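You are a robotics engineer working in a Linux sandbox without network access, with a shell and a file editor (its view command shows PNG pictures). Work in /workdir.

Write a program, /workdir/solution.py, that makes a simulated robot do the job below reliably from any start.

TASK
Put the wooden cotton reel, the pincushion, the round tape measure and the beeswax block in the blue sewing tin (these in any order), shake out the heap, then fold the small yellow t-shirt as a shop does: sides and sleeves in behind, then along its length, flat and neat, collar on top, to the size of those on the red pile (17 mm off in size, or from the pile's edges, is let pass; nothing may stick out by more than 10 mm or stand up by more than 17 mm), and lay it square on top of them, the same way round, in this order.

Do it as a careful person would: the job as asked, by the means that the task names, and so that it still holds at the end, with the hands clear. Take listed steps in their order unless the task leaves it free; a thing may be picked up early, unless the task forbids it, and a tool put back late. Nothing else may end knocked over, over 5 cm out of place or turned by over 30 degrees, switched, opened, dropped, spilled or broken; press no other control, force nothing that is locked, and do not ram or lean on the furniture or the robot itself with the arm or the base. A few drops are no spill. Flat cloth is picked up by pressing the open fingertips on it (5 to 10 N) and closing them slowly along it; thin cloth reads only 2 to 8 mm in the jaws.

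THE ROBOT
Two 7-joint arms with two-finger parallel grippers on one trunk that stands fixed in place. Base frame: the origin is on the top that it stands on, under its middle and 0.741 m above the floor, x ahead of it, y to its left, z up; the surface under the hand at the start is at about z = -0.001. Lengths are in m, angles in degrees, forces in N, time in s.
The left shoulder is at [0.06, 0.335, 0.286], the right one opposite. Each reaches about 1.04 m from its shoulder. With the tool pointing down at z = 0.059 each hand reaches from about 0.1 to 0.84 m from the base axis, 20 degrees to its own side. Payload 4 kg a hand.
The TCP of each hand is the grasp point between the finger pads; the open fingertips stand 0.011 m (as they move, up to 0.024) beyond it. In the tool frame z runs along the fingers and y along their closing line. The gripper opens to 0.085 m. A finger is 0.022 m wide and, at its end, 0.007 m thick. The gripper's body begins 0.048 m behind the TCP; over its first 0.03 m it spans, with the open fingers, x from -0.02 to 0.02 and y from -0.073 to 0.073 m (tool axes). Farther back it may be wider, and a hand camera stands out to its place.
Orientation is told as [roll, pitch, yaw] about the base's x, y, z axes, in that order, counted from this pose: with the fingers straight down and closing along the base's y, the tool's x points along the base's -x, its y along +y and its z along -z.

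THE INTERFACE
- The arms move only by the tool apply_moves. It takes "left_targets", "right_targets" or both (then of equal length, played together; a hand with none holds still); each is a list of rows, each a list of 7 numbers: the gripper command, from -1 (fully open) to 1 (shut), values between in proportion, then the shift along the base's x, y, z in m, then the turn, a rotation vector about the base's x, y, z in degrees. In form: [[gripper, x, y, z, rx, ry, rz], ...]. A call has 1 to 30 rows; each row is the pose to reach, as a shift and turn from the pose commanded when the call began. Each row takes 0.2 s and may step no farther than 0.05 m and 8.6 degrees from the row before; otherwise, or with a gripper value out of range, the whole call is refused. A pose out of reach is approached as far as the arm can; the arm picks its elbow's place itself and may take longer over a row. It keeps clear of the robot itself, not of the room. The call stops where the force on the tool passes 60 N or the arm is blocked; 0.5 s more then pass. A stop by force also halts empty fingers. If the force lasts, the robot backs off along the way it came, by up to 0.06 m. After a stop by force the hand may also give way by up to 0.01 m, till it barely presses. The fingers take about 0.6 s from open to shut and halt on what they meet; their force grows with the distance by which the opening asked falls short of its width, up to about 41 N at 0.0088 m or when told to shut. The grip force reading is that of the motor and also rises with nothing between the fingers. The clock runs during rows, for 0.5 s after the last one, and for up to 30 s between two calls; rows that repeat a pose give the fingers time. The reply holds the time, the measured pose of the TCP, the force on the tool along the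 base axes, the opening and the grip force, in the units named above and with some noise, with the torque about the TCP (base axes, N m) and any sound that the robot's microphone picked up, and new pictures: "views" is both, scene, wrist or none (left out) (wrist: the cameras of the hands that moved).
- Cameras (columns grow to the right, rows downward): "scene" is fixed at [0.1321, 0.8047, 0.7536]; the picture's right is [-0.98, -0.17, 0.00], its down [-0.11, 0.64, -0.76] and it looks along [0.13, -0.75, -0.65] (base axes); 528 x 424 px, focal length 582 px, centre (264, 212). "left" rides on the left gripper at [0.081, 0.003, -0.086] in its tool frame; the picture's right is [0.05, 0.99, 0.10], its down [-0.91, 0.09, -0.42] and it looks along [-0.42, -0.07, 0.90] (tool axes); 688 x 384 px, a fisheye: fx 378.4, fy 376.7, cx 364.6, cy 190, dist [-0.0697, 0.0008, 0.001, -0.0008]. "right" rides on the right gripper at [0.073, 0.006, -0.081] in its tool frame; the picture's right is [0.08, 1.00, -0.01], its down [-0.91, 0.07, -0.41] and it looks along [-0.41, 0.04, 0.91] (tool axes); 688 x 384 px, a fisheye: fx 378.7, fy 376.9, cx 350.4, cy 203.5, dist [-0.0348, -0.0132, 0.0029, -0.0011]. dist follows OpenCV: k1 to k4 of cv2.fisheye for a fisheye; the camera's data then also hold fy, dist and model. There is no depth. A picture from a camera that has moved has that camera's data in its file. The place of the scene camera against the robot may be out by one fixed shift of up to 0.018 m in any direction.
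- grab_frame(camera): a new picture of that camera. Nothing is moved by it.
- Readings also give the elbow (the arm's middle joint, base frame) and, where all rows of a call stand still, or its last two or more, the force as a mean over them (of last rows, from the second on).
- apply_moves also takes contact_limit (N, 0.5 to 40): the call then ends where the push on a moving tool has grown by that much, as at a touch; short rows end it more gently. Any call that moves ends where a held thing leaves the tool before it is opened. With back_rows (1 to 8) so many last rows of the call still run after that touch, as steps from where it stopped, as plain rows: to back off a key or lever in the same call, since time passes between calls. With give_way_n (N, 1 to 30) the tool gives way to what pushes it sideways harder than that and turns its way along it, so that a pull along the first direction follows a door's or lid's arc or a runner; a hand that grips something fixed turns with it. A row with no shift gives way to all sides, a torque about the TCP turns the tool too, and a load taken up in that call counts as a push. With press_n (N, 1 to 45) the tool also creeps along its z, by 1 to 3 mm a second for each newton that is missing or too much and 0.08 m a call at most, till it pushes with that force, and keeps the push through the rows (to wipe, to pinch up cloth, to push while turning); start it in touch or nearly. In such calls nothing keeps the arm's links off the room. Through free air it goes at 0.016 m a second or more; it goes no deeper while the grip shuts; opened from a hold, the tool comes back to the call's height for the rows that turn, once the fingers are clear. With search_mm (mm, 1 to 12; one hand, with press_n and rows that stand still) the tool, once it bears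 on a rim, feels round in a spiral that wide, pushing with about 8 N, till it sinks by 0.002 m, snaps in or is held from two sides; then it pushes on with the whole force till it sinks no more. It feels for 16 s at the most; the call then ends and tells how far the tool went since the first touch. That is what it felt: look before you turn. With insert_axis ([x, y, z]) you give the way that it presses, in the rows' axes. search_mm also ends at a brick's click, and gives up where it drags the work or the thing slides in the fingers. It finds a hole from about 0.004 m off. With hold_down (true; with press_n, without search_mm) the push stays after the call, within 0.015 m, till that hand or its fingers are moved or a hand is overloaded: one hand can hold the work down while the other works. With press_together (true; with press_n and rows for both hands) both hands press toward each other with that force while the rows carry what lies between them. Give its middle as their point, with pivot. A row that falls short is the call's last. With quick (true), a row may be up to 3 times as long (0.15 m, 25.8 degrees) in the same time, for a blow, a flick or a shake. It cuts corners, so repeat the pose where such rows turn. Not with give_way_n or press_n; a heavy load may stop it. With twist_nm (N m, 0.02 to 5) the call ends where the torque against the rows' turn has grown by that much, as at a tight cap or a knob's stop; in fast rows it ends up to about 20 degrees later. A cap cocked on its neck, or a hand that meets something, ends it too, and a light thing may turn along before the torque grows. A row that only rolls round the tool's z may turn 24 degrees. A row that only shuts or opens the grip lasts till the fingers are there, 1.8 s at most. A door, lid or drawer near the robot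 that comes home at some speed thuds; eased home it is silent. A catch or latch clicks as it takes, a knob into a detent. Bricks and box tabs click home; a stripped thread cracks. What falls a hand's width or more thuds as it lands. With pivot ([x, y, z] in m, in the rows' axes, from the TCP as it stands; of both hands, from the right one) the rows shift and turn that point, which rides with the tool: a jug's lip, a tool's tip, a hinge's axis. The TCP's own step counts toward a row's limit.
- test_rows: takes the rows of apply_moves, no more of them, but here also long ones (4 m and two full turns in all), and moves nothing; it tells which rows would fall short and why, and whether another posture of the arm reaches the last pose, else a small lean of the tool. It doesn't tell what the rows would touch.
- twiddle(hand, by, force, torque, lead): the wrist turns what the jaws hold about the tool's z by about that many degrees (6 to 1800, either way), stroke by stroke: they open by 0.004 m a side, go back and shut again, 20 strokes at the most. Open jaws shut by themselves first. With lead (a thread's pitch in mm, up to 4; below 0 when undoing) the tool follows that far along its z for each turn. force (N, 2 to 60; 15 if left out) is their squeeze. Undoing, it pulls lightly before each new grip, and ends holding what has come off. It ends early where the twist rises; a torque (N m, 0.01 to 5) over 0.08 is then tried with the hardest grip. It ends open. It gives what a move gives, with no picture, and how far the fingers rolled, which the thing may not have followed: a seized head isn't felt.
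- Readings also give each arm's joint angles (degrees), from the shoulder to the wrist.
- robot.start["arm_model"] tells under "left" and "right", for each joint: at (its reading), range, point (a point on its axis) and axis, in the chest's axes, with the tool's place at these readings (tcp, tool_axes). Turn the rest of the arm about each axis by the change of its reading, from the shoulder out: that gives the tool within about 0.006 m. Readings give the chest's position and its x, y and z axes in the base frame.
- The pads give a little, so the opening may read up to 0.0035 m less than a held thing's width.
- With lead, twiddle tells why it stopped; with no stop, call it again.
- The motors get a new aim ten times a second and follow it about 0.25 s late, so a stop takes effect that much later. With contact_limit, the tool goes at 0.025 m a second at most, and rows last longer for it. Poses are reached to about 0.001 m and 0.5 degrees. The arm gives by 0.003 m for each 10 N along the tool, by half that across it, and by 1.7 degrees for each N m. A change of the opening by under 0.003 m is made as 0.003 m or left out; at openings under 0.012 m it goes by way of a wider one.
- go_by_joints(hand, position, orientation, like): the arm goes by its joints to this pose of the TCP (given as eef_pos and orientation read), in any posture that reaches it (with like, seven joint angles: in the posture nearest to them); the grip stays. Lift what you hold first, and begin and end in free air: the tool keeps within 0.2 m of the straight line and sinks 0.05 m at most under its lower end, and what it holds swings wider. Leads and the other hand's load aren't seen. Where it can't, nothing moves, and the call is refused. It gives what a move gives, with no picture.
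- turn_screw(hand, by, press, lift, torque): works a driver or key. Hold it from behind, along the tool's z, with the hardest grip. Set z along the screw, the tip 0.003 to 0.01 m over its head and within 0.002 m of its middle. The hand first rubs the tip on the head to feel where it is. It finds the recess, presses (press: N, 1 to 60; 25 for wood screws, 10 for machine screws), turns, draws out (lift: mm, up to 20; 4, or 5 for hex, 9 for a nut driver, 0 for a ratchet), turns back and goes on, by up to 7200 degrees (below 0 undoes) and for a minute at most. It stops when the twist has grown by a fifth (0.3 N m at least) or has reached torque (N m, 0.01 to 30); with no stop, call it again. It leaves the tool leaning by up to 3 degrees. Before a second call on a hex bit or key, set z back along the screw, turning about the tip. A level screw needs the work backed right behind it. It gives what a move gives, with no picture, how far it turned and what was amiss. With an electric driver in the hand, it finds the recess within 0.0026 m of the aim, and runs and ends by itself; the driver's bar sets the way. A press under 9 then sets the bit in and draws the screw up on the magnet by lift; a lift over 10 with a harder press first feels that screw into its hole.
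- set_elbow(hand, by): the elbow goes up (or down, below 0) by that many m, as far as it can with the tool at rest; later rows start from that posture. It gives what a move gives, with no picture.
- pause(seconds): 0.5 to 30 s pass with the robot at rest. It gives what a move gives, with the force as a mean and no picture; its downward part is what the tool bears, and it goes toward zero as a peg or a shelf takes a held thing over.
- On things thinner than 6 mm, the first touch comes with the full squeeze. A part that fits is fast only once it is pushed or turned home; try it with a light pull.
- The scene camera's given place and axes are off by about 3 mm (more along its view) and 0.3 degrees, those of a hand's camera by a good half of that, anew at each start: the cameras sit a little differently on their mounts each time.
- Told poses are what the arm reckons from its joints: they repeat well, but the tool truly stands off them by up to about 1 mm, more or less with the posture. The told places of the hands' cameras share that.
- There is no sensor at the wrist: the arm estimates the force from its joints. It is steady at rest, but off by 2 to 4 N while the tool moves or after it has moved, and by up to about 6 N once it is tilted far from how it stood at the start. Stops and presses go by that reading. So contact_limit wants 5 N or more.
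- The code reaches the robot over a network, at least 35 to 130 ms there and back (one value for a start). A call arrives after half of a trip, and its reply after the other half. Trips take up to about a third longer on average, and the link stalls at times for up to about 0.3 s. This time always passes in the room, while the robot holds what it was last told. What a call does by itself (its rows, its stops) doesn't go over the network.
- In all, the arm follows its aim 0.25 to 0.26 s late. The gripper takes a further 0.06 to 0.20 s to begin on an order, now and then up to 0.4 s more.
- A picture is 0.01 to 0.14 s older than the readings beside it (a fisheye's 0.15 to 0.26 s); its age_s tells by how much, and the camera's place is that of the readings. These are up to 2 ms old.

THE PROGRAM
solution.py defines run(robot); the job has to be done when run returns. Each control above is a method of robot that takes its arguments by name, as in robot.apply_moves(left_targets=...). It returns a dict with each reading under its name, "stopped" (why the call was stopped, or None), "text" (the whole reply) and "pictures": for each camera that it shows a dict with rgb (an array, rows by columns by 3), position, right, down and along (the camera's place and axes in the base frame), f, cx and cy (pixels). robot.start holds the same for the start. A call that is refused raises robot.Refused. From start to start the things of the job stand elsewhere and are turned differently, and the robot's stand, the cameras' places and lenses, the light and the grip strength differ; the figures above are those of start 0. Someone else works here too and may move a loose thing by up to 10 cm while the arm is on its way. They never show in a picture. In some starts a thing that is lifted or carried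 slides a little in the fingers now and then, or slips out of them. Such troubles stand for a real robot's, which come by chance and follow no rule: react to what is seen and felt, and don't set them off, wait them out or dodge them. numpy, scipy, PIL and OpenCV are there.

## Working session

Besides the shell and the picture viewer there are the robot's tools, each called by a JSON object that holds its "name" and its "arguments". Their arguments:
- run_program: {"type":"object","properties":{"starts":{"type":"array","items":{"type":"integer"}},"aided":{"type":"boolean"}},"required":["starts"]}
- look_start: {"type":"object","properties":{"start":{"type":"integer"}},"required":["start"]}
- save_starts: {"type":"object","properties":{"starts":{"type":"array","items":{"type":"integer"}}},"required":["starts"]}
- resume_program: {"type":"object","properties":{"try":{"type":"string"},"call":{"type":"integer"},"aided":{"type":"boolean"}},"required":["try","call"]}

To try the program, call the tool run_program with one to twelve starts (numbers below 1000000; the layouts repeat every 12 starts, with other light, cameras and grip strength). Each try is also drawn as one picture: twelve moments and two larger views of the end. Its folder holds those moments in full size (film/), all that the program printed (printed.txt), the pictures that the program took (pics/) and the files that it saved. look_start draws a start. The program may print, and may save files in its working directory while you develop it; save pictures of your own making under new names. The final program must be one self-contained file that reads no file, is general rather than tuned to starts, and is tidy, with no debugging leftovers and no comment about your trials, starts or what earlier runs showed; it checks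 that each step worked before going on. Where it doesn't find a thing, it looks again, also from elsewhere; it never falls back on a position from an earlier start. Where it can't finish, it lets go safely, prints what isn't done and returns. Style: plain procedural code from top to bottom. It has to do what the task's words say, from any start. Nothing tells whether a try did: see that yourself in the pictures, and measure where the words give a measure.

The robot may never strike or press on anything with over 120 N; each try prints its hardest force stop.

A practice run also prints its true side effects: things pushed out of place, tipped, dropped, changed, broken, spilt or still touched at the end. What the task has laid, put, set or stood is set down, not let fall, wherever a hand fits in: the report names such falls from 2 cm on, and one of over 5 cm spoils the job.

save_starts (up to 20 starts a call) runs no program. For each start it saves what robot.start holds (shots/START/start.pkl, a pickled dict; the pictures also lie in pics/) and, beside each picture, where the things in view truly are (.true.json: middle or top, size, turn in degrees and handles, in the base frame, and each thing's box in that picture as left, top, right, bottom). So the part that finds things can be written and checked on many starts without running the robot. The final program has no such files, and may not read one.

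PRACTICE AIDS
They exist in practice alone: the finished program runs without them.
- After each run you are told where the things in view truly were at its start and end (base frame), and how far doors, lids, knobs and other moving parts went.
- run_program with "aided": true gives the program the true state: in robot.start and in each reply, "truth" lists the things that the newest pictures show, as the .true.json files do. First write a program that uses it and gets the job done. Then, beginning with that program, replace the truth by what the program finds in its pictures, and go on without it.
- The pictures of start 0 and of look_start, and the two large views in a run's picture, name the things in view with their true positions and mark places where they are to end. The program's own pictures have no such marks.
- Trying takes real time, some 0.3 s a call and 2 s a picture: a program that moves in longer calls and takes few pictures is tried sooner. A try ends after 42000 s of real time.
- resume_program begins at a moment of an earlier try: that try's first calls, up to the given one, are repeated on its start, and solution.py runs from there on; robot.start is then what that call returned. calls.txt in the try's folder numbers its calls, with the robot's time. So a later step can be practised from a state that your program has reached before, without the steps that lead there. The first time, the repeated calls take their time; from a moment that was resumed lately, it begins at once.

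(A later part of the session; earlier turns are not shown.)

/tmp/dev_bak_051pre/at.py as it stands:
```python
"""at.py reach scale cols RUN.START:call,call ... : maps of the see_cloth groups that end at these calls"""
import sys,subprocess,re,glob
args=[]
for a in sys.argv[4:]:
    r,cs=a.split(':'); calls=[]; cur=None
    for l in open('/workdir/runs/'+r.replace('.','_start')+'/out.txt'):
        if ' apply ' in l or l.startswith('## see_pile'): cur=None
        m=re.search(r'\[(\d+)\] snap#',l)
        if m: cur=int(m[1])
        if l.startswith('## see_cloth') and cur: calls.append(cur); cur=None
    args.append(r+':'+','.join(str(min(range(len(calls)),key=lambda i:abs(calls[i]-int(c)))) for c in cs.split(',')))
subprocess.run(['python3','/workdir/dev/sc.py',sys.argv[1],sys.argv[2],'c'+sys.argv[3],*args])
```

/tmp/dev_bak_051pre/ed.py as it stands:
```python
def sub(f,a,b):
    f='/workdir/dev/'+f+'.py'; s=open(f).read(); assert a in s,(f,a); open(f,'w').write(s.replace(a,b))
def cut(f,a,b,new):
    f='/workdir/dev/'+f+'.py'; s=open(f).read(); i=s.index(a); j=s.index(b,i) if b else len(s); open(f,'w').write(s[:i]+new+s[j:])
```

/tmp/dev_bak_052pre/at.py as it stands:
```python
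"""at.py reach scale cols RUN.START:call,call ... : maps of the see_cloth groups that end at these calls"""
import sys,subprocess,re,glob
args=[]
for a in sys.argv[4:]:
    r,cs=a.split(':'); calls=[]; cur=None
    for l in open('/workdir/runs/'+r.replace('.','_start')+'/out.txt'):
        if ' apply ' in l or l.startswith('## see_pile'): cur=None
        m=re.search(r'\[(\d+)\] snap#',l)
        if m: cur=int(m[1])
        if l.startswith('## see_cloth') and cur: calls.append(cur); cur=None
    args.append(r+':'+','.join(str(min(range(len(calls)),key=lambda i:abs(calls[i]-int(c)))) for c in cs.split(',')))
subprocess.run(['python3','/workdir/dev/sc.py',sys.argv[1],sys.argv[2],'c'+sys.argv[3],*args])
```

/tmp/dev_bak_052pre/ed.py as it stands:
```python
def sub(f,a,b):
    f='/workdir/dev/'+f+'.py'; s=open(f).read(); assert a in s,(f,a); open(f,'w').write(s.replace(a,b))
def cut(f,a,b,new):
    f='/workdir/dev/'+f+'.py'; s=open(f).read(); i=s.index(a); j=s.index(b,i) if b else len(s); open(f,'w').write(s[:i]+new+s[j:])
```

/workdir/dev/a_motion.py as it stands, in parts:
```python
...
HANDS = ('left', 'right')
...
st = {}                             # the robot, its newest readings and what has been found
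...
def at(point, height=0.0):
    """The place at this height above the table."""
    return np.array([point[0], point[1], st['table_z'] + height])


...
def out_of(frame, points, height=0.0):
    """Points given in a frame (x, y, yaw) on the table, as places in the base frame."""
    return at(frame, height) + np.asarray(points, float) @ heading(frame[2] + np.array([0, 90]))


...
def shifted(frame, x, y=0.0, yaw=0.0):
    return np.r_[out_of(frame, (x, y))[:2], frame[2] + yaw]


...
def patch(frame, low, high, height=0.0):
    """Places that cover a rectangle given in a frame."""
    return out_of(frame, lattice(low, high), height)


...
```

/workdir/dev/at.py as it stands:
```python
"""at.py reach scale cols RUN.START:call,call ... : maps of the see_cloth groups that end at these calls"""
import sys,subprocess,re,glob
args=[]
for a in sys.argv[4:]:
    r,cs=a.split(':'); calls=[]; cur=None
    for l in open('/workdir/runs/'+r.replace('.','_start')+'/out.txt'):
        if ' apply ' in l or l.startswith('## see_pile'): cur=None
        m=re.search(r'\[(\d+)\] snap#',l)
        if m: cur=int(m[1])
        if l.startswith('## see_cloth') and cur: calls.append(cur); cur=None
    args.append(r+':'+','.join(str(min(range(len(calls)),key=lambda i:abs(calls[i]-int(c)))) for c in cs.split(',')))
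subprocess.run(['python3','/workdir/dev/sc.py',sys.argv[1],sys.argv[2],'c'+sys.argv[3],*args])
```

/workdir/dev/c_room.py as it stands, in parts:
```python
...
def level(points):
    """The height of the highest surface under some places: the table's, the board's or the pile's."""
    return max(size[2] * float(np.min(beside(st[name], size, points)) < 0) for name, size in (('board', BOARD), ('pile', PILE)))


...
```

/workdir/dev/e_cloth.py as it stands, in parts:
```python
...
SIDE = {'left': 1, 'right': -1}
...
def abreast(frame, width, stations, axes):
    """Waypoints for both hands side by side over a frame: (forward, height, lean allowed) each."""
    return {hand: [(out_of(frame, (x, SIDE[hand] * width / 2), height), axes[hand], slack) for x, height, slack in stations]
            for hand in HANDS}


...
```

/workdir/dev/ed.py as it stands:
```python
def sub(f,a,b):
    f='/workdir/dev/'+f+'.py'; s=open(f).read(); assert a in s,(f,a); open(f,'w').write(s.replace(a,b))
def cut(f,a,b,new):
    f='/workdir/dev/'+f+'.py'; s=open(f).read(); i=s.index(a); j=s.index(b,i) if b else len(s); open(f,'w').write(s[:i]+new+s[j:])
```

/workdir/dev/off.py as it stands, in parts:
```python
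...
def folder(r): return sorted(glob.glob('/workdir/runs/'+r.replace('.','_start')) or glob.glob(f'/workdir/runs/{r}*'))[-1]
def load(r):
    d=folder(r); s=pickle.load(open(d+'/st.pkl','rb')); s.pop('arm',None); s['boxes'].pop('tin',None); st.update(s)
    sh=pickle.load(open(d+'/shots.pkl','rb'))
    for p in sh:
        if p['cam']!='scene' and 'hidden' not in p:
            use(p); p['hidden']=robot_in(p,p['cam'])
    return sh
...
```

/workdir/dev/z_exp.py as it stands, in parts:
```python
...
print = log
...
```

```bash
cd /workdir && sed -n 1,215p dev/a_motion.py
```

```text
import contextlib
import itertools

import cv2
import numpy as np
from scipy import ndimage
from scipy.sparse import csgraph
from scipy.spatial.transform import Rotation

HANDS = ('left', 'right')
OTHER = {'left': 'right', 'right': 'left'}
UP = np.array([0.0, 0.0, 1.0])
WIDEST = 0.085                      # opening of the jaws
FINGER = 0.022                      # width of a finger
TIP = 0.024                         # from the TCP to the shut fingertips
WRIST = 0.31                        # from the wrist joint to the TCP
UPPER_ARM, FOREARM = 0.421, 0.314
TABLE = (1.45, 0.80)                # along the back wall, and out from it
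SHELF_DEPTH, SHELF_HEIGHT = 0.34, 0.785
BRACKET_HEIGHT = 0.655
UNDER_LAMP = 0.712                  # how high above the table an elbow may be below the shelf's front
BARRED = 1000.0                     # the cost of what can't be done

st = {}                             # the robot, its newest readings and what has been found
chance = np.random.default_rng(0)   # for the search of ways through the joints


class Failed(Exception):
    """A step could not be done."""


def expect(true, trouble):
    if not true:
        raise Failed(trouble)


# ---------------------------------------------------------------- geometry

def length(v):
    return np.linalg.norm(v, axis=-1)


def unit(v):
    return np.asarray(v, float) / (np.linalg.norm(v, axis=-1, keepdims=True) + 1e-12)


def heading(degrees):
    a = np.radians(degrees)
    return np.stack([np.cos(a), np.sin(a), 0 * a], -1)


def bearing(v):
    return np.degrees(np.arctan2(v[..., 1], v[..., 0]))


def wrap(degrees, period=360.0):
    return (degrees + period / 2) % period - period / 2


def at(point, height=0.0):
    """The place at this height above the table."""
    return np.array([point[0], point[1], st['table_z'] + height])


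def turn(vector):
    return Rotation.from_rotvec(vector, degrees=True).as_matrix()


def turn_between(first, second):
    return Rotation.from_matrix(second @ first.T).as_rotvec(degrees=True)


def tool(facing, lean=0.0, toward=0.0):
    """Tool axes: fingers down with the camera on the side `facing`, then leant to point `toward`."""
    return turn(lean * heading(toward - 90)) @ np.column_stack([heading(facing), heading(facing - 90), -UP])


def into(frame, points):
    """Points of the base frame as seen from a frame (x, y, yaw) on the table."""
    return (np.asarray(points)[..., :2] - frame[:2]) @ heading(frame[2] + np.array([0, 90]))[:, :2].T


def out_of(frame, points, height=0.0):
    """Points given in a frame (x, y, yaw) on the table, as places in the base frame."""
    return at(frame, height) + np.asarray(points, float) @ heading(frame[2] + np.array([0, 90]))


def placed(frames, points):
    """Where points given in a frame lie, for any number of frames."""
    x, y = heading(frames[..., None, 2])[..., :2], heading(frames[..., None, 2] + 90)[..., :2]
    return frames[..., None, :2] + points[:, :1] * x + points[:, 1:] * y


def shifted(frame, x, y=0.0, yaw=0.0):
    return np.r_[out_of(frame, (x, y))[:2], frame[2] + yaw]


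def lattice(low, high, count=8):
    return np.reshape(np.stack(np.meshgrid(*np.linspace(low, high, count).T), -1), (-1, 2))


def patch(frame, low, high, height=0.0):
    """Places that cover a rectangle given in a frame."""
    return out_of(frame, lattice(low, high), height)


def footprint(size, count=8):
    """So many places along each side of a rectangle."""
    corners = np.array([(1, 1), (-1, 1), (-1, -1), (1, -1)]) * size[:2] / 2
    return np.linspace(corners, np.roll(corners, 1, 0), count, endpoint=False).reshape(-1, 2)


def beside(frame, size, points):
    """How far points lie outside a rectangle; below zero inside it."""
    out = np.abs(into(frame, points)) - np.array(size[:2]) / 2
    return length(np.maximum(out, 0)) + np.minimum(out.max(-1), 0)


def lack(value, wanted, scale):
    """A cost that grows as a value falls short of what is wanted."""
    return (np.maximum(wanted - value, 0) / scale) ** 2


# ---------------------------------------------------------------- the arms' model

def pose(hand):
    """The place of the fingertips and the tool's axes."""
    axes = Rotation.from_euler('xyz', st['now'][hand + '_orientation'], degrees=True).as_matrix() @ tool(180)
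    return st['now'][hand + '_eef_pos'] + TIP * axes[:, 2], axes


def joints(hand):
    return np.array(st['now'][hand + '_joint angles'], float)


def holds(hand):
    return st['gap'][hand] == 0


def shoulder(hand):
    return st['arm'][hand]['shoulder']


def read_arms(start):
    st['arm'] = {}
    for hand in HANDS:
        arm = st['arm'][hand] = {key: np.array(value, float) for key, value in start['arm_model'][hand].items()}
        points = np.vstack([arm['point'], arm['tcp'] + TIP * arm['tool_axes'][2]]) + start['chest position']
        arm.update(foot=points[0], link=np.diff(points, axis=0), shoulder=np.r_[points[0, :2], points[1, 2]],
                   side=0, stoop=-90, cross=np.cross(np.eye(3), unit(arm['axis'])[:, None]))


def mind_lamp(table_z):
    """Where an upright upper arm would touch the lamp, keep it stooped to the side on which it is."""
    for hand, arm in st['arm'].items():
        headroom = (table_z + UNDER_LAMP - shoulder(hand)[2]) / UPPER_ARM
        if headroom < 0.998 and into(st['table'], shoulder(hand))[1] < SHELF_DEPTH + 0.12:
            arm.update(side=np.sign(joints(hand)[1]), stoop=np.degrees(np.arccos(headroom)))
        else:
            arm.update(side=0, stoop=-90)


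def kinematics(hand, q):
    """Fingertips, tool axes, and a point and the direction of each joint's axis, for any number of postures."""
    arm = st['arm'][hand]
    a = np.radians(q - arm['at'])[..., None, None]
    turns = np.eye(3) + np.sin(a) * arm['cross'] + (1 - np.cos(a)) * (arm['cross'] @ arm['cross'])
    for i in range(1, 7):
        turns[..., i, :, :] = turns[..., i - 1, :, :] @ turns[..., i, :, :]
    links = (turns @ arm['link'][..., None])[..., 0]
    ends = arm['foot'] + np.cumsum(links, -2)
    return ends[..., 6, :], turns[..., 6, :, :] @ arm['tool_axes'].T, ends - links, (turns @ arm['axis'][..., None])[..., 0]


def settle(hand, q, tip, axes, free=np.ones(7)):
    """Joint angles for poses by the least change from q, as the arm finds them, and whether they get there."""
    for _ in range(9):
        now, now_axes, points, directions = kinematics(hand, q)
        spin = axes @ np.swapaxes(now_axes, -1, -2)
        error = np.concatenate([tip - now, 0.5 * (spin - np.swapaxes(spin, -1, -2))[..., [2, 0, 1], [1, 2, 0]]], -1)
        there = (np.abs(error).max(-1) < 0.001) & (np.trace(spin, axis1=-1, axis2=-2) > 2)
        if there.all():
            break
        columns = np.concatenate([np.cross(directions, now[..., None, :] - points), directions], -1) * free[:, None]
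        square = np.swapaxes(columns, -1, -2) @ columns + 1e-5 * np.eye(6)
        change = np.degrees(columns @ np.linalg.solve(square, error[..., None]))[..., 0]
        q = q + change * np.minimum(1, 25 / (np.abs(change).max(-1, keepdims=True) + 1e-9))
    return q, there


def postures(hand, tip, axes, twist):
    """Elbow-up joint angles for a row of poses, with the upper arm twisted as given, and whether they get there."""
    wrist = tip - (TIP + WRIST) * axes[:, :, 2] - shoulder(hand)
    span = np.clip(length(wrist), 0.2, 0.73)
    lift = np.arccos((UPPER_ARM ** 2 + span ** 2 - FOREARM ** 2) / (2 * UPPER_ARM * span))
    q = np.zeros((len(axes), 7))
    q[:, 0] = bearing(wrist) * st['arm'][hand]['axis'][0, 2]
    q[:, 1] = np.degrees(np.arccos(unit(wrist)[:, 2]) - lift)
    q[:, 3] = np.degrees(np.arccos((span ** 2 - UPPER_ARM ** 2 - FOREARM ** 2) / (2 * UPPER_ARM * FOREARM)))
    _, straight, _, directions = kinematics(hand, q)
    m = np.swapaxes(straight, 1, 2) @ axes
    angles = np.degrees([np.arctan2(m[:, 1, 2], m[:, 0, 2]), np.arccos(np.clip(m[:, 2, 2], -1, 1)), np.arctan2(m[:, 2, 1], -m[:, 2, 0])]).T
    angles = np.where(np.abs(angles[:, :1]) > 110, wrap(angles * [1, -1, 1] + [180, 0, 180]), angles)
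    q[:, 4:] = angles * np.sign((directions[:, 4:] @ straight)[:, [0, 1, 2], [2, 1, 2]])
    for part in (0.5, 1):
        q[:, 2] = part * twist
        q, there = settle(hand, q, tip, axes, free=np.array([1, 1, 0, 1, 1, 1, 1]))
    q = np.where(st['arm'][hand]['side'] * q[:, 1:2] < 0, q * [1, -1, 1, 1, 1, 1, 1] + [180, 0, 180, 0, 0, 0, 0], q)
    return wrap(q), there


def joint_room(hand, q):
    """Degrees to the nearest end of a joint, to a nearly straight elbow or to the lamp."""
    arm = st['arm'][hand]
    ends = np.minimum(q - arm['range'][:, 0], arm['range'][:, 1] - q).min(-1)
```

```bash
cd /workdir && sed -n 215,540p dev/a_motion.py
```

```text
    ends = np.minimum(q - arm['range'][:, 0], arm['range'][:, 1] - q).min(-1)
    return np.minimum.reduce([ends, np.abs(q[..., 3]) - 10, arm['side'] * q[..., 1] - arm['stoop']])


def arm_balls(hand, q):
    """The arm as balls (x, y, z, radius): pedestal, upper arm, forearm, hand and fingers."""
    tip, axes, points, _ = kinematics(hand, q)
    top, elbow, wrist, gap = shoulder(hand), points[..., 3:4, :], points[..., 5:6, :], st['gap'][hand]
    parts = [(0, 0, -0.274, 0.045), (0, 0, -0.224, 0.042), (0, 0, -0.174, 0.042), (0, 0, -0.129, 0.042),
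             (0.055, 0.02, -0.184, 0.03), (0.055, -0.02, -0.184, 0.03), (0.083, 0, -0.117, 0.024), (-0.045, 0, -0.144, 0.02)]
    for side in (-1, 1):
        parts += [(0, side * (0.035 + 0.22 * gap), -0.09, 0.02), (0, side * (0.015 + gap / 2), -0.052, 0.016),
                  (0, side * (0.004 + gap / 2), -0.019, 0.011)]
    parts = np.array(parts)
    centres = np.concatenate([top + 0 * elbow - np.array([0.25, 0.19, 0.13, 0.07, 0])[:, None] * UP,
                              top + np.linspace(0.2, 1, 5)[:, None] * (elbow - top),
                              elbow + np.linspace(0.25, 1, 4)[:, None] * (wrist - elbow),
                              tip[..., None, :] + parts[:, :3] @ np.swapaxes(axes, -1, -2)], -2)
    radii = np.r_[[0.05] * 4, 0.068, 0.058, 0.05, 0.05, 0.055, 0.062, 0.054, 0.046, 0.045, 0.052, parts[:, 3]]
    return np.concatenate([centres, radii[:, None] + 0 * centres[..., :1]], -1)


def ball_gap(some, others):
    a, b = some[..., :3], others[..., :3]
    squares = (a * a).sum(-1)[..., None] + (b * b).sum(-1)[..., None, :] - 2 * a @ np.swapaxes(b, -1, -2)
    return (np.sqrt(np.abs(squares)) - some[..., None, 3] - others[..., None, :, 3]).min((-1, -2))


MAST = np.array([(0, 0, 0.03, 0.055), (0.025, 0, 0.09, 0.038), (-0.05, 0, 0.105, 0.035), (-0.085, 0, 0.11, 0.035)]
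                + [(-0.005 - 0.2 * z, 0, 0.11 + z, 0.02) for z in np.arange(0.03, 0.9, 0.03)])


def room_gap(balls):
    """The least distance of an arm from the walls, the shelf, the table, what stands on it and its own pedestal."""
    moving = balls[..., 5:, :]
    along, out = np.moveaxis(into(st['table'], moving), -1, 0)
    height, radius = moving[..., 2] - st['table_z'], moving[..., 3]
    shelf = np.hypot(np.maximum(out - SHELF_DEPTH, 0), np.maximum(SHELF_HEIGHT - height, 0))
    shelf[..., :6] += 0.02          # the elbow passes under it even at its highest
    strut = BRACKET_HEIGHT + (SHELF_HEIGHT - BRACKET_HEIGHT) * out / 0.28
    bracket = np.hypot(np.minimum(np.abs(along - 0.015), np.abs(along - TABLE[0] + 0.015)),
                       np.maximum.reduce([0.9 * (strut - height), out - 0.28, 0 * out]))
    gaps = [along, out, shelf, bracket]
    for frame, size in st['boxes'].values():
        gaps.append(np.hypot(np.maximum(beside(frame, size, moving), 0), np.maximum(height - size[2], 0)))
    return np.minimum.reduce([(np.minimum.reduce(gaps) - radius).min(-1), (height - radius)[..., :-6].min(-1),
                              ball_gap(moving, MAST), ball_gap(balls[..., 15:, :], balls[..., :7, :])])


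# ---------------------------------------------------------------- planning

LEANS = np.array([np.zeros(3)] + [lean * heading(side) for lean in (8, 16, 25, 35, 46, 58, 72, 86) for side in range(0, 360, 30)])


def cut_up(paths, step, swing):
    """Each hand's waypoints (place, axes, a size) with so many put between that no step or turn is too large."""
    result = {hand: [path[0]] for hand, path in paths.items()}
    for k in range(1, max(map(len, paths.values()))):
        legs = {hand: (result[hand][-1], path[min(k, len(path) - 1)]) for hand, path in paths.items()}
        turns = {hand: turn_between(a[1], b[1]) for hand, (a, b) in legs.items()}
        count = int(np.ceil(max(max(length(b[0] - a[0]) / step, length(turns[hand]) / swing, 1) for hand, (a, b) in legs.items())))
        for hand, (a, b) in legs.items():
            result[hand] += [(a[0] + f * (b[0] - a[0]), turn(f * turns[hand]) @ a[1], (1 - f) * abs(a[2]) + f * abs(b[2]))
                             for f in np.arange(1, count) / count] + [b]
    return result


def strain(hand, q, there, other):
    """The cost of postures: it grows near joint ends, near the room and near the other arm's balls."""
    balls = arm_balls(hand, q)
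    gap, room = np.minimum(room_gap(balls), ball_gap(balls, other)), joint_room(hand, q)
    return lack(gap, 0.03, 0.01) + lack(room, 15, 6) + lack(np.abs(q[..., 5]), 20, 12) + BARRED * (~there | (gap < 0.004) | (room < 2.5))


def best_leans(hand, nodes, others, anew):
    """The cheapest way to lean one tool along its nodes (place, axes, lean allowed): cost, axes and postures.

    An allowance below zero keeps the closing line level, so that both fingertips touch together.
    """
    layers = []
    for (tip, wanted, slack), other in zip(nodes, others):
        leans = LEANS[(length(LEANS) <= abs(slack) + 0.5) & ((slack > 0) | (np.abs(LEANS[:, 0]) < 0.1))]
        axes, own = wanted @ turn(leans), 2 * (length(leans) / max(abs(slack), 1)) ** 2
        if layers:
            swing = length(layers[-1][0][:, None, :, 2] - axes[:, :, 2])
            total = cost[:, None] + 8 * swing ** 2 + (swing / 0.45) ** 6
            back = total.argmin(0)
            q, there = settle(hand, layers[-1][1][back], tip, axes)
            cost = total.min(0) + own + strain(hand, q, there, other) + (np.abs(q - layers[-1][1][back]).max(1) / 40) ** 4
        elif anew:
            twist = np.repeat([0, 25, -25, 55, -55], len(axes))
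            axes, back = np.tile(axes, (5, 1, 1)), None
            q, there = postures(hand, tip, axes, twist)
            cost = np.tile(own, 5) + (twist / 60) ** 2 + strain(hand, q, there, other)
        else:
            axes, q, back, cost = pose(hand)[1][None], joints(hand)[None], None, np.zeros(1)
        layers.append((axes, q, back))
    best, chosen = cost.argmin(), []
    for axes, q, back in layers[::-1]:
        chosen.insert(0, (axes[best], q[best]))
        best = None if back is None else back[best]
    return cost.min(), [axes for axes, _ in chosen], np.array([q for _, q in chosen])


def plan(paths, anew=False):
    """Leans and postures for waypoints (place, axes, lean allowed); `anew` leaves the first posture free."""
    nodes = cut_up(paths, 0.09, 30)
    count = len(next(iter(nodes.values())))
    balls = {hand: [arm_balls(hand, joints(hand))[:5 if hand in paths or anew and not holds(hand) else None]] * count
             for hand in HANDS}
    result = {'cost': {}, 'path': {}, 'q': {}}
    for hand in list(paths) * len(paths):
        result['cost'][hand], axes, result['q'][hand] = best_leans(hand, nodes[hand], balls[OTHER[hand]], anew)
        result['path'][hand] = [(node[0] + FINGER / 2 * abs(a[2, 0]) * UP, a) for node, a in zip(nodes[hand], axes)]
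        balls[hand] = arm_balls(hand, result['q'][hand])
    halfway = [arm_balls(hand, (q[1:] + q[:-1]) / 2) for hand, q in result['q'].items()]
    crossing = len(halfway) == 2 and (ball_gap(*halfway) < 0).any()
    return dict(result, cost=sum(result['cost'].values()) + BARRED * crossing)


def cheapest(plans, good=0):
    """The cheapest of some plans, or the first that is good enough."""
    best = {'cost': np.inf}
    for one in plans:
        best = min(best, one, key=lambda one: one['cost'])
        if best['cost'] < good:
            break
    return best


def dearer(one, by):
    return dict(one, cost=one['cost'] + by)


def half_turned(path):
    return [(tip, axes * [-1, -1, 1], slack) for tip, axes, slack in path]


def plan_either_way(paths, gap):
    """The best plan from a free posture for jaws open this wide, with each tool as given or half a turn round."""
    gaps, st['gap'] = st['gap'], dict(st['gap'], **dict.fromkeys(paths, gap))
    choices = [[(plan({hand: way}, True)['cost'], hand, way) for way in (path, half_turned(path))] for hand, path in paths.items()]
    best = {'cost': np.inf}
    for choice in sorted(itertools.product(*choices), key=lambda choice: sum(c[0] for c in choice)):
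        if sum(c[0] for c in choice) < best['cost'] - 1:
            best = cheapest([best, plan({hand: way for _, hand, way in choice}, True)])
    st['gap'] = gaps
    return dict(best, gap=gap)


# ---------------------------------------------------------------- moving

def command(name, **arguments):
    try:
        st['now'] = getattr(st['robot'], name)(**arguments)
    except st['robot'].Refused as refusal:
        raise Failed('a move is refused: %s' % refusal) from refusal
    return st['now']


def jaw(hand):
    return st['now'][hand + '_finger_gap']


def grip_value(gap):
    return float(np.clip(1 - 2 * gap / WIDEST, -1, 1))


def check_rows(rows):
    """Refuse rows in which an arm would fall short or come to touch something."""
    balls = {hand: arm_balls(hand, joints(hand)) for hand in HANDS}
    for hand in rows:
        angles = [joints(hand)]
        for tip, axes, _ in rows[hand][1:]:
            q, there = settle(hand, angles[-1], tip, axes)
            if not there or joint_room(hand, q) < -2:
                raise Failed('the %s arm does not reach' % hand)
            angles.append(q)
        balls[hand] = arm_balls(hand, np.array(angles))
    gaps = np.minimum.reduce([room_gap(balls[hand]) for hand in rows] + [ball_gap(*balls.values())])
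    if gaps.min() < min(0, gaps[0]) - 0.004:
        raise Failed('an arm has no room for its move')


def move(paths, pace=0.045, rest=0, **options):
    """Go along waypoints (fingertips, axes, opening; None keeps one), `pace` metres a row; False if stopped."""
    full = {}
    for hand, path in paths.items():
        full[hand] = [(*pose(hand), st['gap'][hand])]
        for given in path:
            full[hand].append(tuple(old if new is None else new for old, new in zip(full[hand][-1], (*given, None, None))))
    rows = cut_up(full, pace, 24 if options.get('quick') else 8)
    check_rows(rows)
    rows = {hand: [(tip - TIP * axes[:, 2], axes, gap) for tip, axes, gap in row + row[-1:] * rest] for hand, row in rows.items()}
    for first in range(0, len(next(iter(rows.values()))) - 1, 30):
        targets = {}
        for hand, row in rows.items():
            (origin, origin_axes, _), *part = row[first:first + 31]
            targets[hand + '_targets'] = [[grip_value(gap), *(p - origin), *turn_between(origin_axes, axes)] for p, axes, gap in part]
            st['gap'][hand] = float(part[-1][2])
        if command('apply_moves', **targets, **options)['stopped']:
            return False
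    return True


def upright(hand):
    """The tool's axes without its lean."""
    axes = pose(hand)[1]
    return turn(unit(np.cross(axes[:, 2], -UP)) * np.degrees(np.arccos(np.clip(-axes[2, 2], -1, 1)))) @ axes


def carry(paths, **options):
    """Go along waypoints (fingertips, axes, lean allowed), leaning the tools as the arms need."""
    best = plan({hand: [(pose(hand)[0], upright(hand), 90)] + path for hand, path in paths.items()})
    return move({hand: path[1:] for hand, path in best['path'].items()}, **options)


def follow(paths, pace=0.045):
    """Go along planned waypoints, with other leans if the arms have come to stand otherwise than planned."""
    try:
        return move(paths, pace)
    except Failed:
        return carry({hand: [(*waypoint, 35) for waypoint in path] for hand, path in paths.items()}, pace=pace)


def joint_line(first, second):
    return np.linspace(first, second, 3 + int(np.abs(second - first)[:6].max() / 4 + abs(second - first)[6] / 20))[1:-1]


def is_free(hand, q, other, floor):
    """Which postures keep the least gap and the hand's least height given in `floor`."""
    balls = arm_balls(hand, q)
    return (np.minimum(room_gap(balls), ball_gap(balls, other)) >= floor[0]) & ((balls[:, 13:, 2] - balls[:, 13:, 3]).min(1) >= floor[1])


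def drawn_in(hand, q, less=0):
    """A posture with the forearm pointing about as in q and the hand close to the pedestal, or some degrees less so."""
    toward = q[0] - q[2]
    twist = np.copysign(135, q[2] - toward) * (st['arm'][hand]['side'] > 0)
    return np.array([np.clip(toward + twist, -170, 170), 20 if twist else less - 18, twist, 120, -twist / 9, 78 - less, q[6]])


def joint_route(hand, goal):
    """Postures that lead to the goal by straight lines in the joints; None if no way is found."""
    now = joints(hand)
    other = arm_balls(OTHER[hand], joints(OTHER[hand]))
    ends = arm_balls(hand, np.array([now, goal]))
    if min(ball_gap(ends[1], other), room_gap(ends[1]), joint_room(hand, goal)) < 0:
        return None
    floor = (min(0.014, room_gap(ends).min(), ball_gap(ends, other).min()) - 0.002,
             min(st['table_z'] + 0.14, (ends[:, 13:, 2] - ends[:, 13:, 3]).min()) - 0.01)
    spread = np.linspace(4, 45, 240)[:, None] * [1, 0.6, 1, 0.6, 0.5, 0.6, 0.3]
    vias = now + np.clip(chance.uniform(-0.3, 1.3, (len(spread), 1)), 0, 1) * (goal - now) + chance.normal(0, spread)
    vias[:100:4] = [drawn_in(hand, via) for via in vias[:100:4]] + chance.normal(0, spread[:100:4])
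    nodes = np.vstack([now, goal, vias[(joint_room(hand, vias) > 4) & is_free(hand, vias, other, floor)]])
    costs = np.abs(nodes[:, None] - nodes).max(2) + 15
    for _ in range(1500):
        route, onward = [0], csgraph.dijkstra(costs, indices=1, return_predecessors=True)[1]
        if onward[0] < 0:
            break
        while route[-1] != 1 and is_free(hand, joint_line(nodes[route[-1]], nodes[onward[route[-1]]]), other, floor).all():
            route.append(onward[route[-1]])
        if route[-1] == 1:
            return list(nodes[route[1:]])
        blocked = [route[-1], onward[route[-1]]]
        costs[blocked] += 4
        costs[blocked, blocked[::-1]] = np.inf
    return None


def go_to_posture(hand, goal):
    """Take an empty hand through free air to these joint angles; False if no way is found."""
    route = joint_route(hand, goal) if np.abs(goal - joints(hand)).max() > 1 else []
    while route:
        tip, axes, _, _ = kinematics(hand, route[0])
        orientation = Rotation.from_matrix(axes @ tool(180).T).as_euler('xyz', degrees=True)
        try:
            command('go_by_joints', hand=hand, position=(tip - TIP * axes[:, 2]).tolist(),
                    orientation=orientation.tolist(), like=route[0].tolist())
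        except Failed:
            if np.abs(route[0] - joints(hand)).max() < 15:
                return False
            route.insert(0, (route[0] + joints(hand)) / 2)
            continue
        if st['now']['stopped']:
            raise Failed('the %s arm was stopped on its way' % hand)
        route.pop(0)
    return route is not None


def make_way(hand, balls):
    """Park an empty hand well clear of these balls, unless it is so already; False if no way is found."""
    if holds(hand) or ball_gap(arm_balls(hand, joints(hand))[6:], balls) > 0.035:
        return True
    side, far, high, twist = np.transpose([*itertools.product(range(-170, 171, 10), (0.23, 0.28, 0.35, 0.45), (0.17, 0.3),
                                                              (0, 45, -45) if st['arm'][hand]['side'] else (0,))])
    tips = at(shoulder(hand)) + far[:, None] * heading(side) + high[:, None] * UP
    q, there = postures(hand, tips, np.array([tool(s) for s in side]), twist)
    q[:, 6] = np.clip(joints(hand)[6], -150, 150)
    cost = (strain(hand, q, there, arm_balls(OTHER[hand], joints(OTHER[hand]))) + np.abs(q - joints(hand)).max(1) / 30
            + lack(ball_gap(arm_balls(hand, q)[:, 6:], balls), 0.08, 0.015))
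    return any(go_to_posture(hand, q[i]) for i in np.argsort(cost)[:24:3] if cost[i] < BARRED)


def begin(best):
    """Take the empty hands to where a plan begins, and an idle hand out of its way."""
    def arrive(hand):
        if hand in best['q']:
            return go_to_posture(hand, best['q'][hand][0])
        return make_way(hand, arm_balls(OTHER[hand], best['q'][OTHER[hand]]).reshape(-1, 4))

    expect(best['cost'] < BARRED, 'the arms do not reach')
    if any(st['gap'][hand] > best.get('gap', WIDEST) + 0.004 for hand in best['q']):
        move({hand: [(None, None, best['gap'])] for hand in best['q']})
    order = sorted(HANDS, key=lambda hand: hand in best['q'])
    for first, second in (order, order, order[::-1]) * 2:
        there = arrive(first)
        if arrive(second) and (there or arrive(first)):
            return
        for hand in (hand for hand in (second, first, second) if not holds(hand)):
            any(go_to_posture(hand, drawn_in(hand, part * joints(hand), less)) for part in (1, 0.5, 0) for less in (0, 10, 20))
    raise Failed('the arms find no way')
```

```bash
cd /workdir && cat dev/c_room.py dev/d_things.py
```

```text
# ---------------------------------------------------------------- finding things

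BOARD = (0.29, 0.19, 0.011)         # sizes: length, width, height
TIN, TIN_FLOOR, TIN_FULL = (0.17, 0.14, 0.035), 0.004, 0.046
PILE = (0.22, 0.182, 0.042)
BASKET = (0.3, 0.23, 0.085)
SIZES = {'pincushion': (0.048, 0.048, 0.04), 'tape measure': (0.05, 0.05, 0.018),
         'reel': (0.032, 0.032, 0.042), 'beeswax': (0.045, 0.028, 0.02)}

# How each thing looks from above: length, width, corner radius and height of its outline, and its colour.
LOOKS = {'board': (0.285, 0.185, 0, 0.011, not_table),
         'tin': (0.167, 0.137, 0.012, 0.033, blueness), 'pile': (0.206, 0.178, 0.012, 0.038, redness),
         'basket': (0.296, 0.226, 0.025, 0.075, not_table), 'pincushion': (0.048, 0.048, 0.024, 0.024, greenness),
         'tape measure': (0.05, 0.05, 0.025, 0.018, whiteness), 'reel': (0.032, 0.032, 0.016, 0.042, creaminess),
         'beeswax': (0.045, 0.028, 0.002, 0.02, creaminess)}
SURE, LIKELY = 0.72, 0.55           # the least score of a match that is believed, and of one for a thing that has tipped over


def level(points):
    """The height of the highest surface under some places: the table's, the board's or the pile's."""
    return max(size[2] * float(np.min(beside(st[name], size, points)) < 0) for name, size in (('board', BOARD), ('pile', PILE)))


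def free_room(points, but=None):
    """How far places on the table lie from its edges, the robot's feet and what stands on it."""
    along, out = np.moveaxis(into(st['table'], points), -1, 0)
    gaps = [along, out, TABLE[0] - along, TABLE[1] - out, length(points[..., :2]) - 0.05]
    gaps += [length(points[..., :2] - shoulder(hand)[:2]) - 0.055 for hand in HANDS]
    return np.min(gaps + [beside(*box, points) for name, box in st['boxes'].items() if name != but], 0)


def edge_directions(image, faint):
    """Cosine and sine of twice the direction of the edges in a map, fading where they are faint."""
    x, y = np.gradient(image, axis=(0, 1))
    return np.dstack([(x * x - y * y).sum(2), 2 * (x * y).sum(2)]) / ((x * x + y * y).sum(2, keepdims=True) + faint ** 2)


def template(name, yaw, cell):
    long, wide, corner, _, _ = LOOKS[name]
    out = (beside(np.array([0, 0, yaw]), (long - 2 * corner, wide - 2 * corner), grid(np.hypot(long, wide) / 2 + 2 * cell, cell)) - corner) / cell
    rim, inside, round_it = np.exp(-2 * out ** 2), out < 0, (out > 0) & (out < 0.1 * wide / cell)
    return np.dstack([edge_directions(out[..., None], 0.1) * rim[..., None] / rim.sum(),
                      0.6 * inside / inside.sum() - 0.4 * round_it / round_it.sum()]).astype(np.float32)


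def find(pictures, name, near, reach, base=0.0, but=()):
    """The best match for a thing within reach of a place and outside some boxes: its frame and how good it is."""
    long, wide, corner, height, colour = LOOKS[name]
    frame, cell = np.r_[near[:2], 0], max(long / 24, 0.002)
    yaws = np.arange(0, 180, 5.0) if 2 * corner < long else np.zeros(1)
    while True:
        half = np.hypot(long, wide) / 2 + 2 * cell
        points, total, weights = out_of(frame, grid(half + reach, cell), base + height), 0, 1e-4
        for picture in pictures:
            layers = np.dstack([np.log(picture['rgb'] + 40.0), np.clip(colour(picture), 0, 1)])
            values, weight = sample(picture, cv2.GaussianBlur(layers, (0, 0), np.clip(350 * cell, 1, 5)), points)
            weight = cv2.erode(weight, disc(1))[..., None]
            total, weights = total + weight * np.dstack([edge_directions(values[..., :3], 0.03 + 6 * min(cell, 0.01)), values[..., 3]]), weights + weight
        total[beside(shifted(st['table'], TABLE[0] / 2, TABLE[1] / 2), TABLE, points) > 0.02] = 0
        for box in but:
            total[beside(*box, points) < 0] = 0
        scores = np.array([cv2.matchTemplate((total / weights).astype(np.float32), template(name, yaw, cell), cv2.TM_CCORR) for yaw in yaws])
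        k, *spot = np.unravel_index(scores.argmax(), scores.shape)
        frame = np.r_[out_of(frame, (np.array(spot) - (len(scores[k]) - 1) / 2) * cell)[:2], frame[2] + yaws[k]]
        if cell < max(0.0011, long / 160):
            return frame, scores.max()
        reach, cell = 1.5 * cell, cell / 2.6
        yaws = np.degrees(2 * cell / long) * np.arange(-4, 5) if len(yaws) > 1 else yaws


def find_table(pictures):
    """The table's frame, in the corner of the two walls, from the edges of its green top."""
    rims = [np.zeros((0, 2))]
    for picture in pictures:
        red, green, blue = colours(picture)
        top = cv2.morphologyEx(((green > 1.13 * red) & (green > 1.08 * blue) & (green > 40)).astype(np.uint8), cv2.MORPH_OPEN, disc(2))
        contours, _ = cv2.findContours(top, cv2.RETR_EXTERNAL, cv2.CHAIN_APPROX_NONE)
        rims += [on_level(picture, contour[:, 0], 0)[:, :2] for contour in contours if cv2.contourArea(contour) > 3000]
    rim = np.vstack(rims)
    if len(rim) < 300:
        raise Failed('the table is not to be seen')
    angles = np.arange(-45, 45, 0.25)
    ahead = rim @ heading(angles)[:, :2].T
    at_wall = np.abs(ahead - np.percentile(ahead, 98, axis=0)) < 0.006
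    best = at_wall.sum(0).argmax()
    left = heading(angles[best] + 90)
    right_wall = min(np.percentile(rim @ left[:2], 0.5) - 0.008, shoulder('right') @ left - 0.1)
    corner = (np.median(ahead[at_wall[:, best], best]) + 0.008) * heading(angles[best]) + right_wall * left
    st['table'] = np.r_[corner[:2], angles[best] + 90]


def find_furnishings(pictures):
    """Find the board with the tin, the pile and the baskets; False if one of them is in doubt."""
    middle = out_of(st['table'], np.array(TABLE) / 2)
    st['tin'], tin = find(pictures, 'tin', middle, 0.7, BOARD[2])
    st['board'], board = find(pictures, 'board', st['tin'], 0.15)
    st['pile'], pile = find(pictures, 'pile', middle, 0.7, but=[(st['board'], BOARD)])
    st['boxes'], scores = {'pile': (st['pile'], PILE)}, [tin, board, pile]
    for name in ('one basket', 'other basket'):
        frame, score = find(pictures, 'basket', middle, 0.7, but=[(st['board'], BOARD), *st['boxes'].values()])
        st['boxes'][name] = (frame, BASKET)
        scores.append(score)
    return min(scores) > SURE


def feel_table():
    """Find the table's height by resting the fingertips on a bare place."""
    spots = patch(st['table'], (0.2, 0.14), (1.25, 0.38))
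    off_board = beside(st['board'], BOARD, spots)
    spots = spots[np.argsort(lack(np.minimum(free_room(spots), off_board), 0.07, 0.03) + off_board)[:4]]
    best = cheapest([plan({hand: [(spot + up * UP, upright(hand), slack) for up, slack in ((0.15, 25), (0.07, 8), (0, 0))]}, True)
                     for spot in spots for hand in HANDS])
    begin(best)
    (hand, (above, _, (spot, axes))), = best['path'].items()
    move({hand: [(spot + 0.016 * UP, axes, 0.02)]})
    for _ in range(8):
        before = pose(hand)[0][2]
        command('apply_moves', **{hand + '_targets': [[grip_value(0.02), 0, 0, 0, 0, 0, 0]] * 12}, press_n=7)
        if before - pose(hand)[0][2] < 0.002:
            st['table_z'] = pose(hand)[0][2]
            mind_lamp(st['table_z'])
            return move({hand: [above]})
    raise Failed('the table is not to be felt')


def survey():
    start = st['robot'].start
    pictures = [dict(start['pictures'][hand], hidden=robot_in(start['pictures'][hand], hand)) for hand in HANDS]
    find_table(pictures)
    mind_lamp(st['table_z'] - 0.007)
    for parts in (2, 4):
        for low, high in itertools.pairwise(np.linspace(0.05, TABLE[0] - 0.05, parts + 1)):
            points = patch(st['table'], (low, 0.1), (high, 0.68), 0.04)
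            pictures += view(points, heights=(0.45, 0.55, 0.62), most=2, enough=0.88)
            find_table(pictures)
        if find_furnishings(pictures):
            return feel_table()
    raise Failed('the tin, the pile or a basket is not to be seen')


# ---------------------------------------------------------------- the tin and the small things

SLOTS = {'pincushion': (-0.031, 0.031), 'tape measure': (-0.03, -0.031), 'reel': (0.037, 0.033), 'beeswax': (0.037, -0.03)}


def in_tin(frame):
    return beside(st['tin'], TIN, frame) < -0.01


def locate(pictures, name, near, reach, but=(), least=SURE):
    """The frame of a thing that stands on the table, on the board or in the tin; None if it is not seen."""
    frame, score = find(pictures, name, near, reach, level(near), but)
    frame, score = find(pictures, name, frame, 0.012, level(frame) + (TIN_FLOOR if name != 'tin' and in_tin(frame) else 0), but)
    return frame if score > least else None


def place_tin(pictures, near, reach):
    """Note where the pictures show the tin; False if they don't."""
    frame = locate(pictures, 'tin', near, reach)
    if frame is not None:
        st['tin'] = np.r_[frame[:2], st['tin'][2] + wrap(frame[2] - st['tin'][2], 180)]
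    return frame is not None


def see_tin(near):
    """Look at the tin, searching more widely if need be, and give the pictures."""
    for reach, heights in ((0.14, (0.36, 0.42)), (0.3, (0.45, 0.55)), (0.6, (0.55, 0.62))):
        pictures = view(patch(near, (-reach, -0.8 * reach), (reach, 0.8 * reach), 0.02), heights, enough=0.9)
        if place_tin(pictures, near, reach + 0.06):
            return pictures
    raise Failed('the tin is not to be seen')


def see_things():
    """Find the board, the tin and the four small things anew."""
    pictures, st['things'] = see_tin(st['board']), {}
    frame, score = find(pictures, 'board', st['board'], 0.11)
    if score > SURE:
        st['board'] = frame
    for reach, least in ((0.24, SURE), (0.3, SURE), (0.5, SURE), (0.2, LIKELY)):
        for name in (name for name in reversed(SIZES) if name not in st['things']):
            frame = locate(pictures, name, st['board'], reach, [(frame, SIZES[other]) for other, frame in st['things'].items()], least)
            if frame is not None:
                st['things'][name] = frame
        if len(st['things']) == len(SIZES):
            return
        pictures = view(patch(st['board'], (-reach, -reach), (reach, reach), 0.02), (0.45, 0.55), most=3)
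    raise Failed('not to be seen: ' + ', '.join(name for name in SIZES if name not in st['things']))


def finger_room(name, closing, gap):
    """How near the open fingers come to the tin and to the other things."""
    fingers = out_of(np.r_[st['things'][name][:2], closing], [(x * (gap / 2 + 0.006), y) for x in (-1, 1) for y in (-0.007, 0.007)])
    gaps = [beside(st['tin'], TIN, fingers) - 0.003]
    gaps += [length(fingers[:, :2] - frame[:2]) - SIZES[other][0] / 2 for other, frame in st['things'].items() if other != name]
    return np.min(gaps) - 0.007


def plan_lift(start, end, closings, lift, lean=0):
    """A plan to go down to one place and over to another, with the closing line's bearing at each."""
    first, second = (tool(closing + 90, lean, closing + 90) for closing in closings)
    top = max(start[2], end[2]) + lift
    path = [(start + 0.145 * UP, first, 16), (start + 0.06 * UP, first, 8), (start, first, 0), (np.r_[start[:2], top], first, 0),
            (np.r_[end[:2], top], second, 0), (end, second, 0)]
    return dearer(cheapest(plan_either_way({hand: path}, st['gap'][hand]) for hand in HANDS), abs(lean))


def take_over(best, gap, least):
    """Grip, carry and set down as planned, unless the jaws hold less than `least`."""
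    begin(best)
    (hand, path), = best['path'].items()
    if move({hand: [(*path[1], gap)]}) and move({hand: [path[2]]}, contact_limit=10):
        move({hand: [(None, None, 0.0)]})
        if jaw(hand) > least and move({hand: path[3:-1]}, pace=0.02) and jaw(hand) > least:
            move({hand: path[-1:]}, contact_limit=8)
    move({hand: [(None, None, gap)]})
    carry({hand: [(pose(hand)[0] + up * UP, pose(hand)[1], slack) for up, slack in ((0.06, 8), (0.14, 25))]})


def choose_grip(name, misses):
    """The closing line's bearing and the opening that leave the fingers most room; another one after each miss."""
    yaw, (long, wide, _) = st['things'][name][2], SIZES[name]
    grips = [(yaw + 90, wide + 0.014), (yaw, long + 0.012)]
    if long == wide:
        grips = [(st['tin'][2] + angle, wide + 0.014) for angle in sorted(range(-75, 91, 15), key=abs)]
    return sorted(grips, key=lambda grip: -min(finger_room(name, *grip), 0.008))[misses % len(grips)]


def plan_into_tin(name, closing):
    frame, high = st['things'][name], SIZES[name][2]
    slots = out_of(st['tin'], np.array([(1, 1), (1, -1), (-1, 1), (-1, -1)]) * SLOTS[name], level(st['tin']) + TIN_FLOOR)
    slot = max(slots, key=lambda slot: min([0.055] + [length(slot[:2] - other[:2]) for other in st['things'].values() if in_tin(other)]))
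    above = (0.002 if high < 0.03 else 0.006) * UP
    return plan_lift(at(frame, level(frame)) + above, slot + above, (closing, closing + wrap(st['tin'][2] - closing, 180)), 0.048)


def put_in_tin(name, closing, gap):
    """Go above a thing, see whether it is still there, and carry it to a free quarter of the tin."""
    best = plan_into_tin(name, closing)
    begin(best)
    frame = locate([look(*best['path'])], name, st['things'][name], 0.012, least=LIKELY)
    if frame is not None:
        st['things'][name] = frame
        take_over(plan_into_tin(name, closing), gap, 0.01)


def fill_tin():
    tried = []
    for _ in range(16):
        see_things()
        outside = [name for name in SIZES if not in_tin(st['things'][name])]
        if not outside:
            return
        name = min(outside, key=tried.count)
        put_in_tin(name, *choose_grip(name, tried.count(name)))
        tried.append(name)
    raise Failed('not in the tin: ' + ', '.join(outside))


def plan_tin(start, goal):
    """A plan to carry the tin by one of its short walls."""
    walls = [[out_of(frame, (end * (TIN[0] / 2 + 0.001), 0), level(frame) + 0.011) for frame in (start, goal)] for end in (1, -1)]
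    return cheapest((cheapest(plan_lift(*wall, (start[2], goal[2]), 0.018, lean) for wall in walls) for lean in (0, 18, -18)), 30)


def move_tin(goal):
    st['boxes'].pop('tin', None)
    for _ in range(5):
        best = plan_tin(st['tin'], goal)
        begin(best)
        if place_tin([look(*best['path'])], st['tin'], 0.015):
            take_over(plan_tin(st['tin'], goal), 0.024, -1)
            st['tin'] = min(st['tin'], goal, key=lambda frame: length(into(frame, pose(*best['path'])[0])))
        see_tin(st['tin'])
        if length(st['tin'][:2] - goal[:2]) < 0.015 and abs(st['tin'][2] - goal[2]) < 10:
            st['boxes']['tin'] = (st['tin'], (*TIN[:2], level(st['tin']) + TIN_FULL))
            return
    raise Failed('the tin does not get to its place')
```

```bash
cd /workdir && python3 - <<'E'
exec(open('dev/ed.py').read())
sub('e_cloth','''    return {hand: [(out_of(frame, (x, SIDE[hand] * width / 2), height), axes[hand], slack) for x, height, slack in stations]
            for hand in HANDS}
''','''    def over(spot, height):
        return at(spot, max(height, level(patch(spot, (-0.03, -0.02), (0.03, 0.02))) + 0.006))

    return {hand: [(over(shifted(frame, x, SIDE[hand] * width / 2), height), axes[hand], slack) for x, height, slack in stations]
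            for hand in HANDS}
''')
E
cat > /tmp/tz.py <<'E'
exec(open('/workdir/dev/off.py').read())
for r in sys.argv[1:]:
    sh=load(r); s=''
    for l in open(folder(r)+'/out.txt'):
        m=re.search(r'\[(\d+)\] snap#\d+ .* top ([0-9.]+)',l)
        if m: last=(int(m[1]),float(m[2])-st['table_z'])
        if l.startswith('## see_packet'):
            h=last[1]; s+=f" {last[0]}:{1000*(h-0.042*(h>0.06)):.0f}{'' if h>0.06 else 't'}"
        if l.startswith('## tug'): s+=' DRAW'
        if l.startswith('## push'): s+=' push'
        if l.startswith('## smooth'): s+=' SM'
    print(r,s)
E
python3 /tmp/tz.py 055.{120..131}
```

```text
055.120  166:19 171:51t 177:51t DRAW 192:42 DRAW 204:47 208:47 242:35 SM
055.121  161:50t 166:53t push push push push 203:53t DRAW 215:37 DRAW 225:36 push 235:36 push 242:36 243:36 277:32 SM
055.122  174:57t 181:48t 189:48t DRAW 206:40 push 215:40 219:40 DRAW 231:44 DRAW 243:46 247:46 281:34 SM
055.123  159:43t 164:48t push push push 187:48t DRAW 201:34 DRAW 215:31 push 224:32 push 231:32 232:32 266:27 272:28 278:30 SM
055.124  170:54t 175:55t push push push push push 224:55t DRAW 241:41 push 251:41 253:41 DRAW 266:40 push 279:39 push 290:39 push 300:39 301:39 339:35 349:35 356:38 363:38 SM
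055.125  161:54t 166:47t 170:47t DRAW 183:41 DRAW 193:48 DRAW 203:47 204:47 236:36 SM
055.126  171:57t 178:46t push push push 212:46t DRAW 231:39 push 240:39 244:39 DRAW 256:42 DRAW 268:40 push 277:40 push 285:40 push 293:40 push 301:40 305:40 339:35 SM
055.127  183:45t 188:45t push push push 223:45t DRAW 245:40 DRAW 260:38 push 277:38 push 286:38 288:38 321:31 330:31 339:31 346:31 SM
055.128  172:50t 177:50t 183:50t DRAW 200:38 DRAW 212:35 216:35 254:30 SM
055.129  167:52t 172:50t 176:50t DRAW 189:37 DRAW 203:42 DRAW 213:40 214:40 246:32 SM
055.130  163:51t 170:48t 178:48t DRAW 194:37 DRAW 206:37 210:37 244:30 SM
055.131  195:46t 202:43t push push push push 254:43t DRAW 274:33 push 287:33 291:33 DRAW 303:32 push 313:32 push 323:32 327:32 370:28 SM
```

```bash
cd /workdir && for s in 120 122 125 126; do echo -n "$s: "; grep -E "^## (see_cloth|spread)" runs/055_start$s/out.txt | awk '{printf "%s:%s ", $2=="spread"?"S":"", $4}'; echo; done
```

```text
120: :76 :94 :104 :117 :131 S:131 :146 :156 :166 :171 :177 :192 :204 :208 :242 
122: :81 :99 :110 :124 :138 S:138 :150 :162 :174 :181 :189 :206 :215 :219 :231 :243 :247 :281 
125: :74 :90 :100 :112 :127 S:127 :140 :151 :161 :166 :170 :183 :193 :203 :204 :236 
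126: :79 :94 :107 :120 :134 S:134 :149 :159 :171 :178 :212 :231 :240 :244 :256 :268 :277 :285 :293 :301 :305 :339 
```

```bash
cd /workdir && python3 dev/at.py 0.28 1.1 5 055.120:131,146,156,166,171 055.122:138,150,162,174,181 055.125:127,140,151,161,166 055.126:134,149,159,171,178
```

```text
(no output)
```

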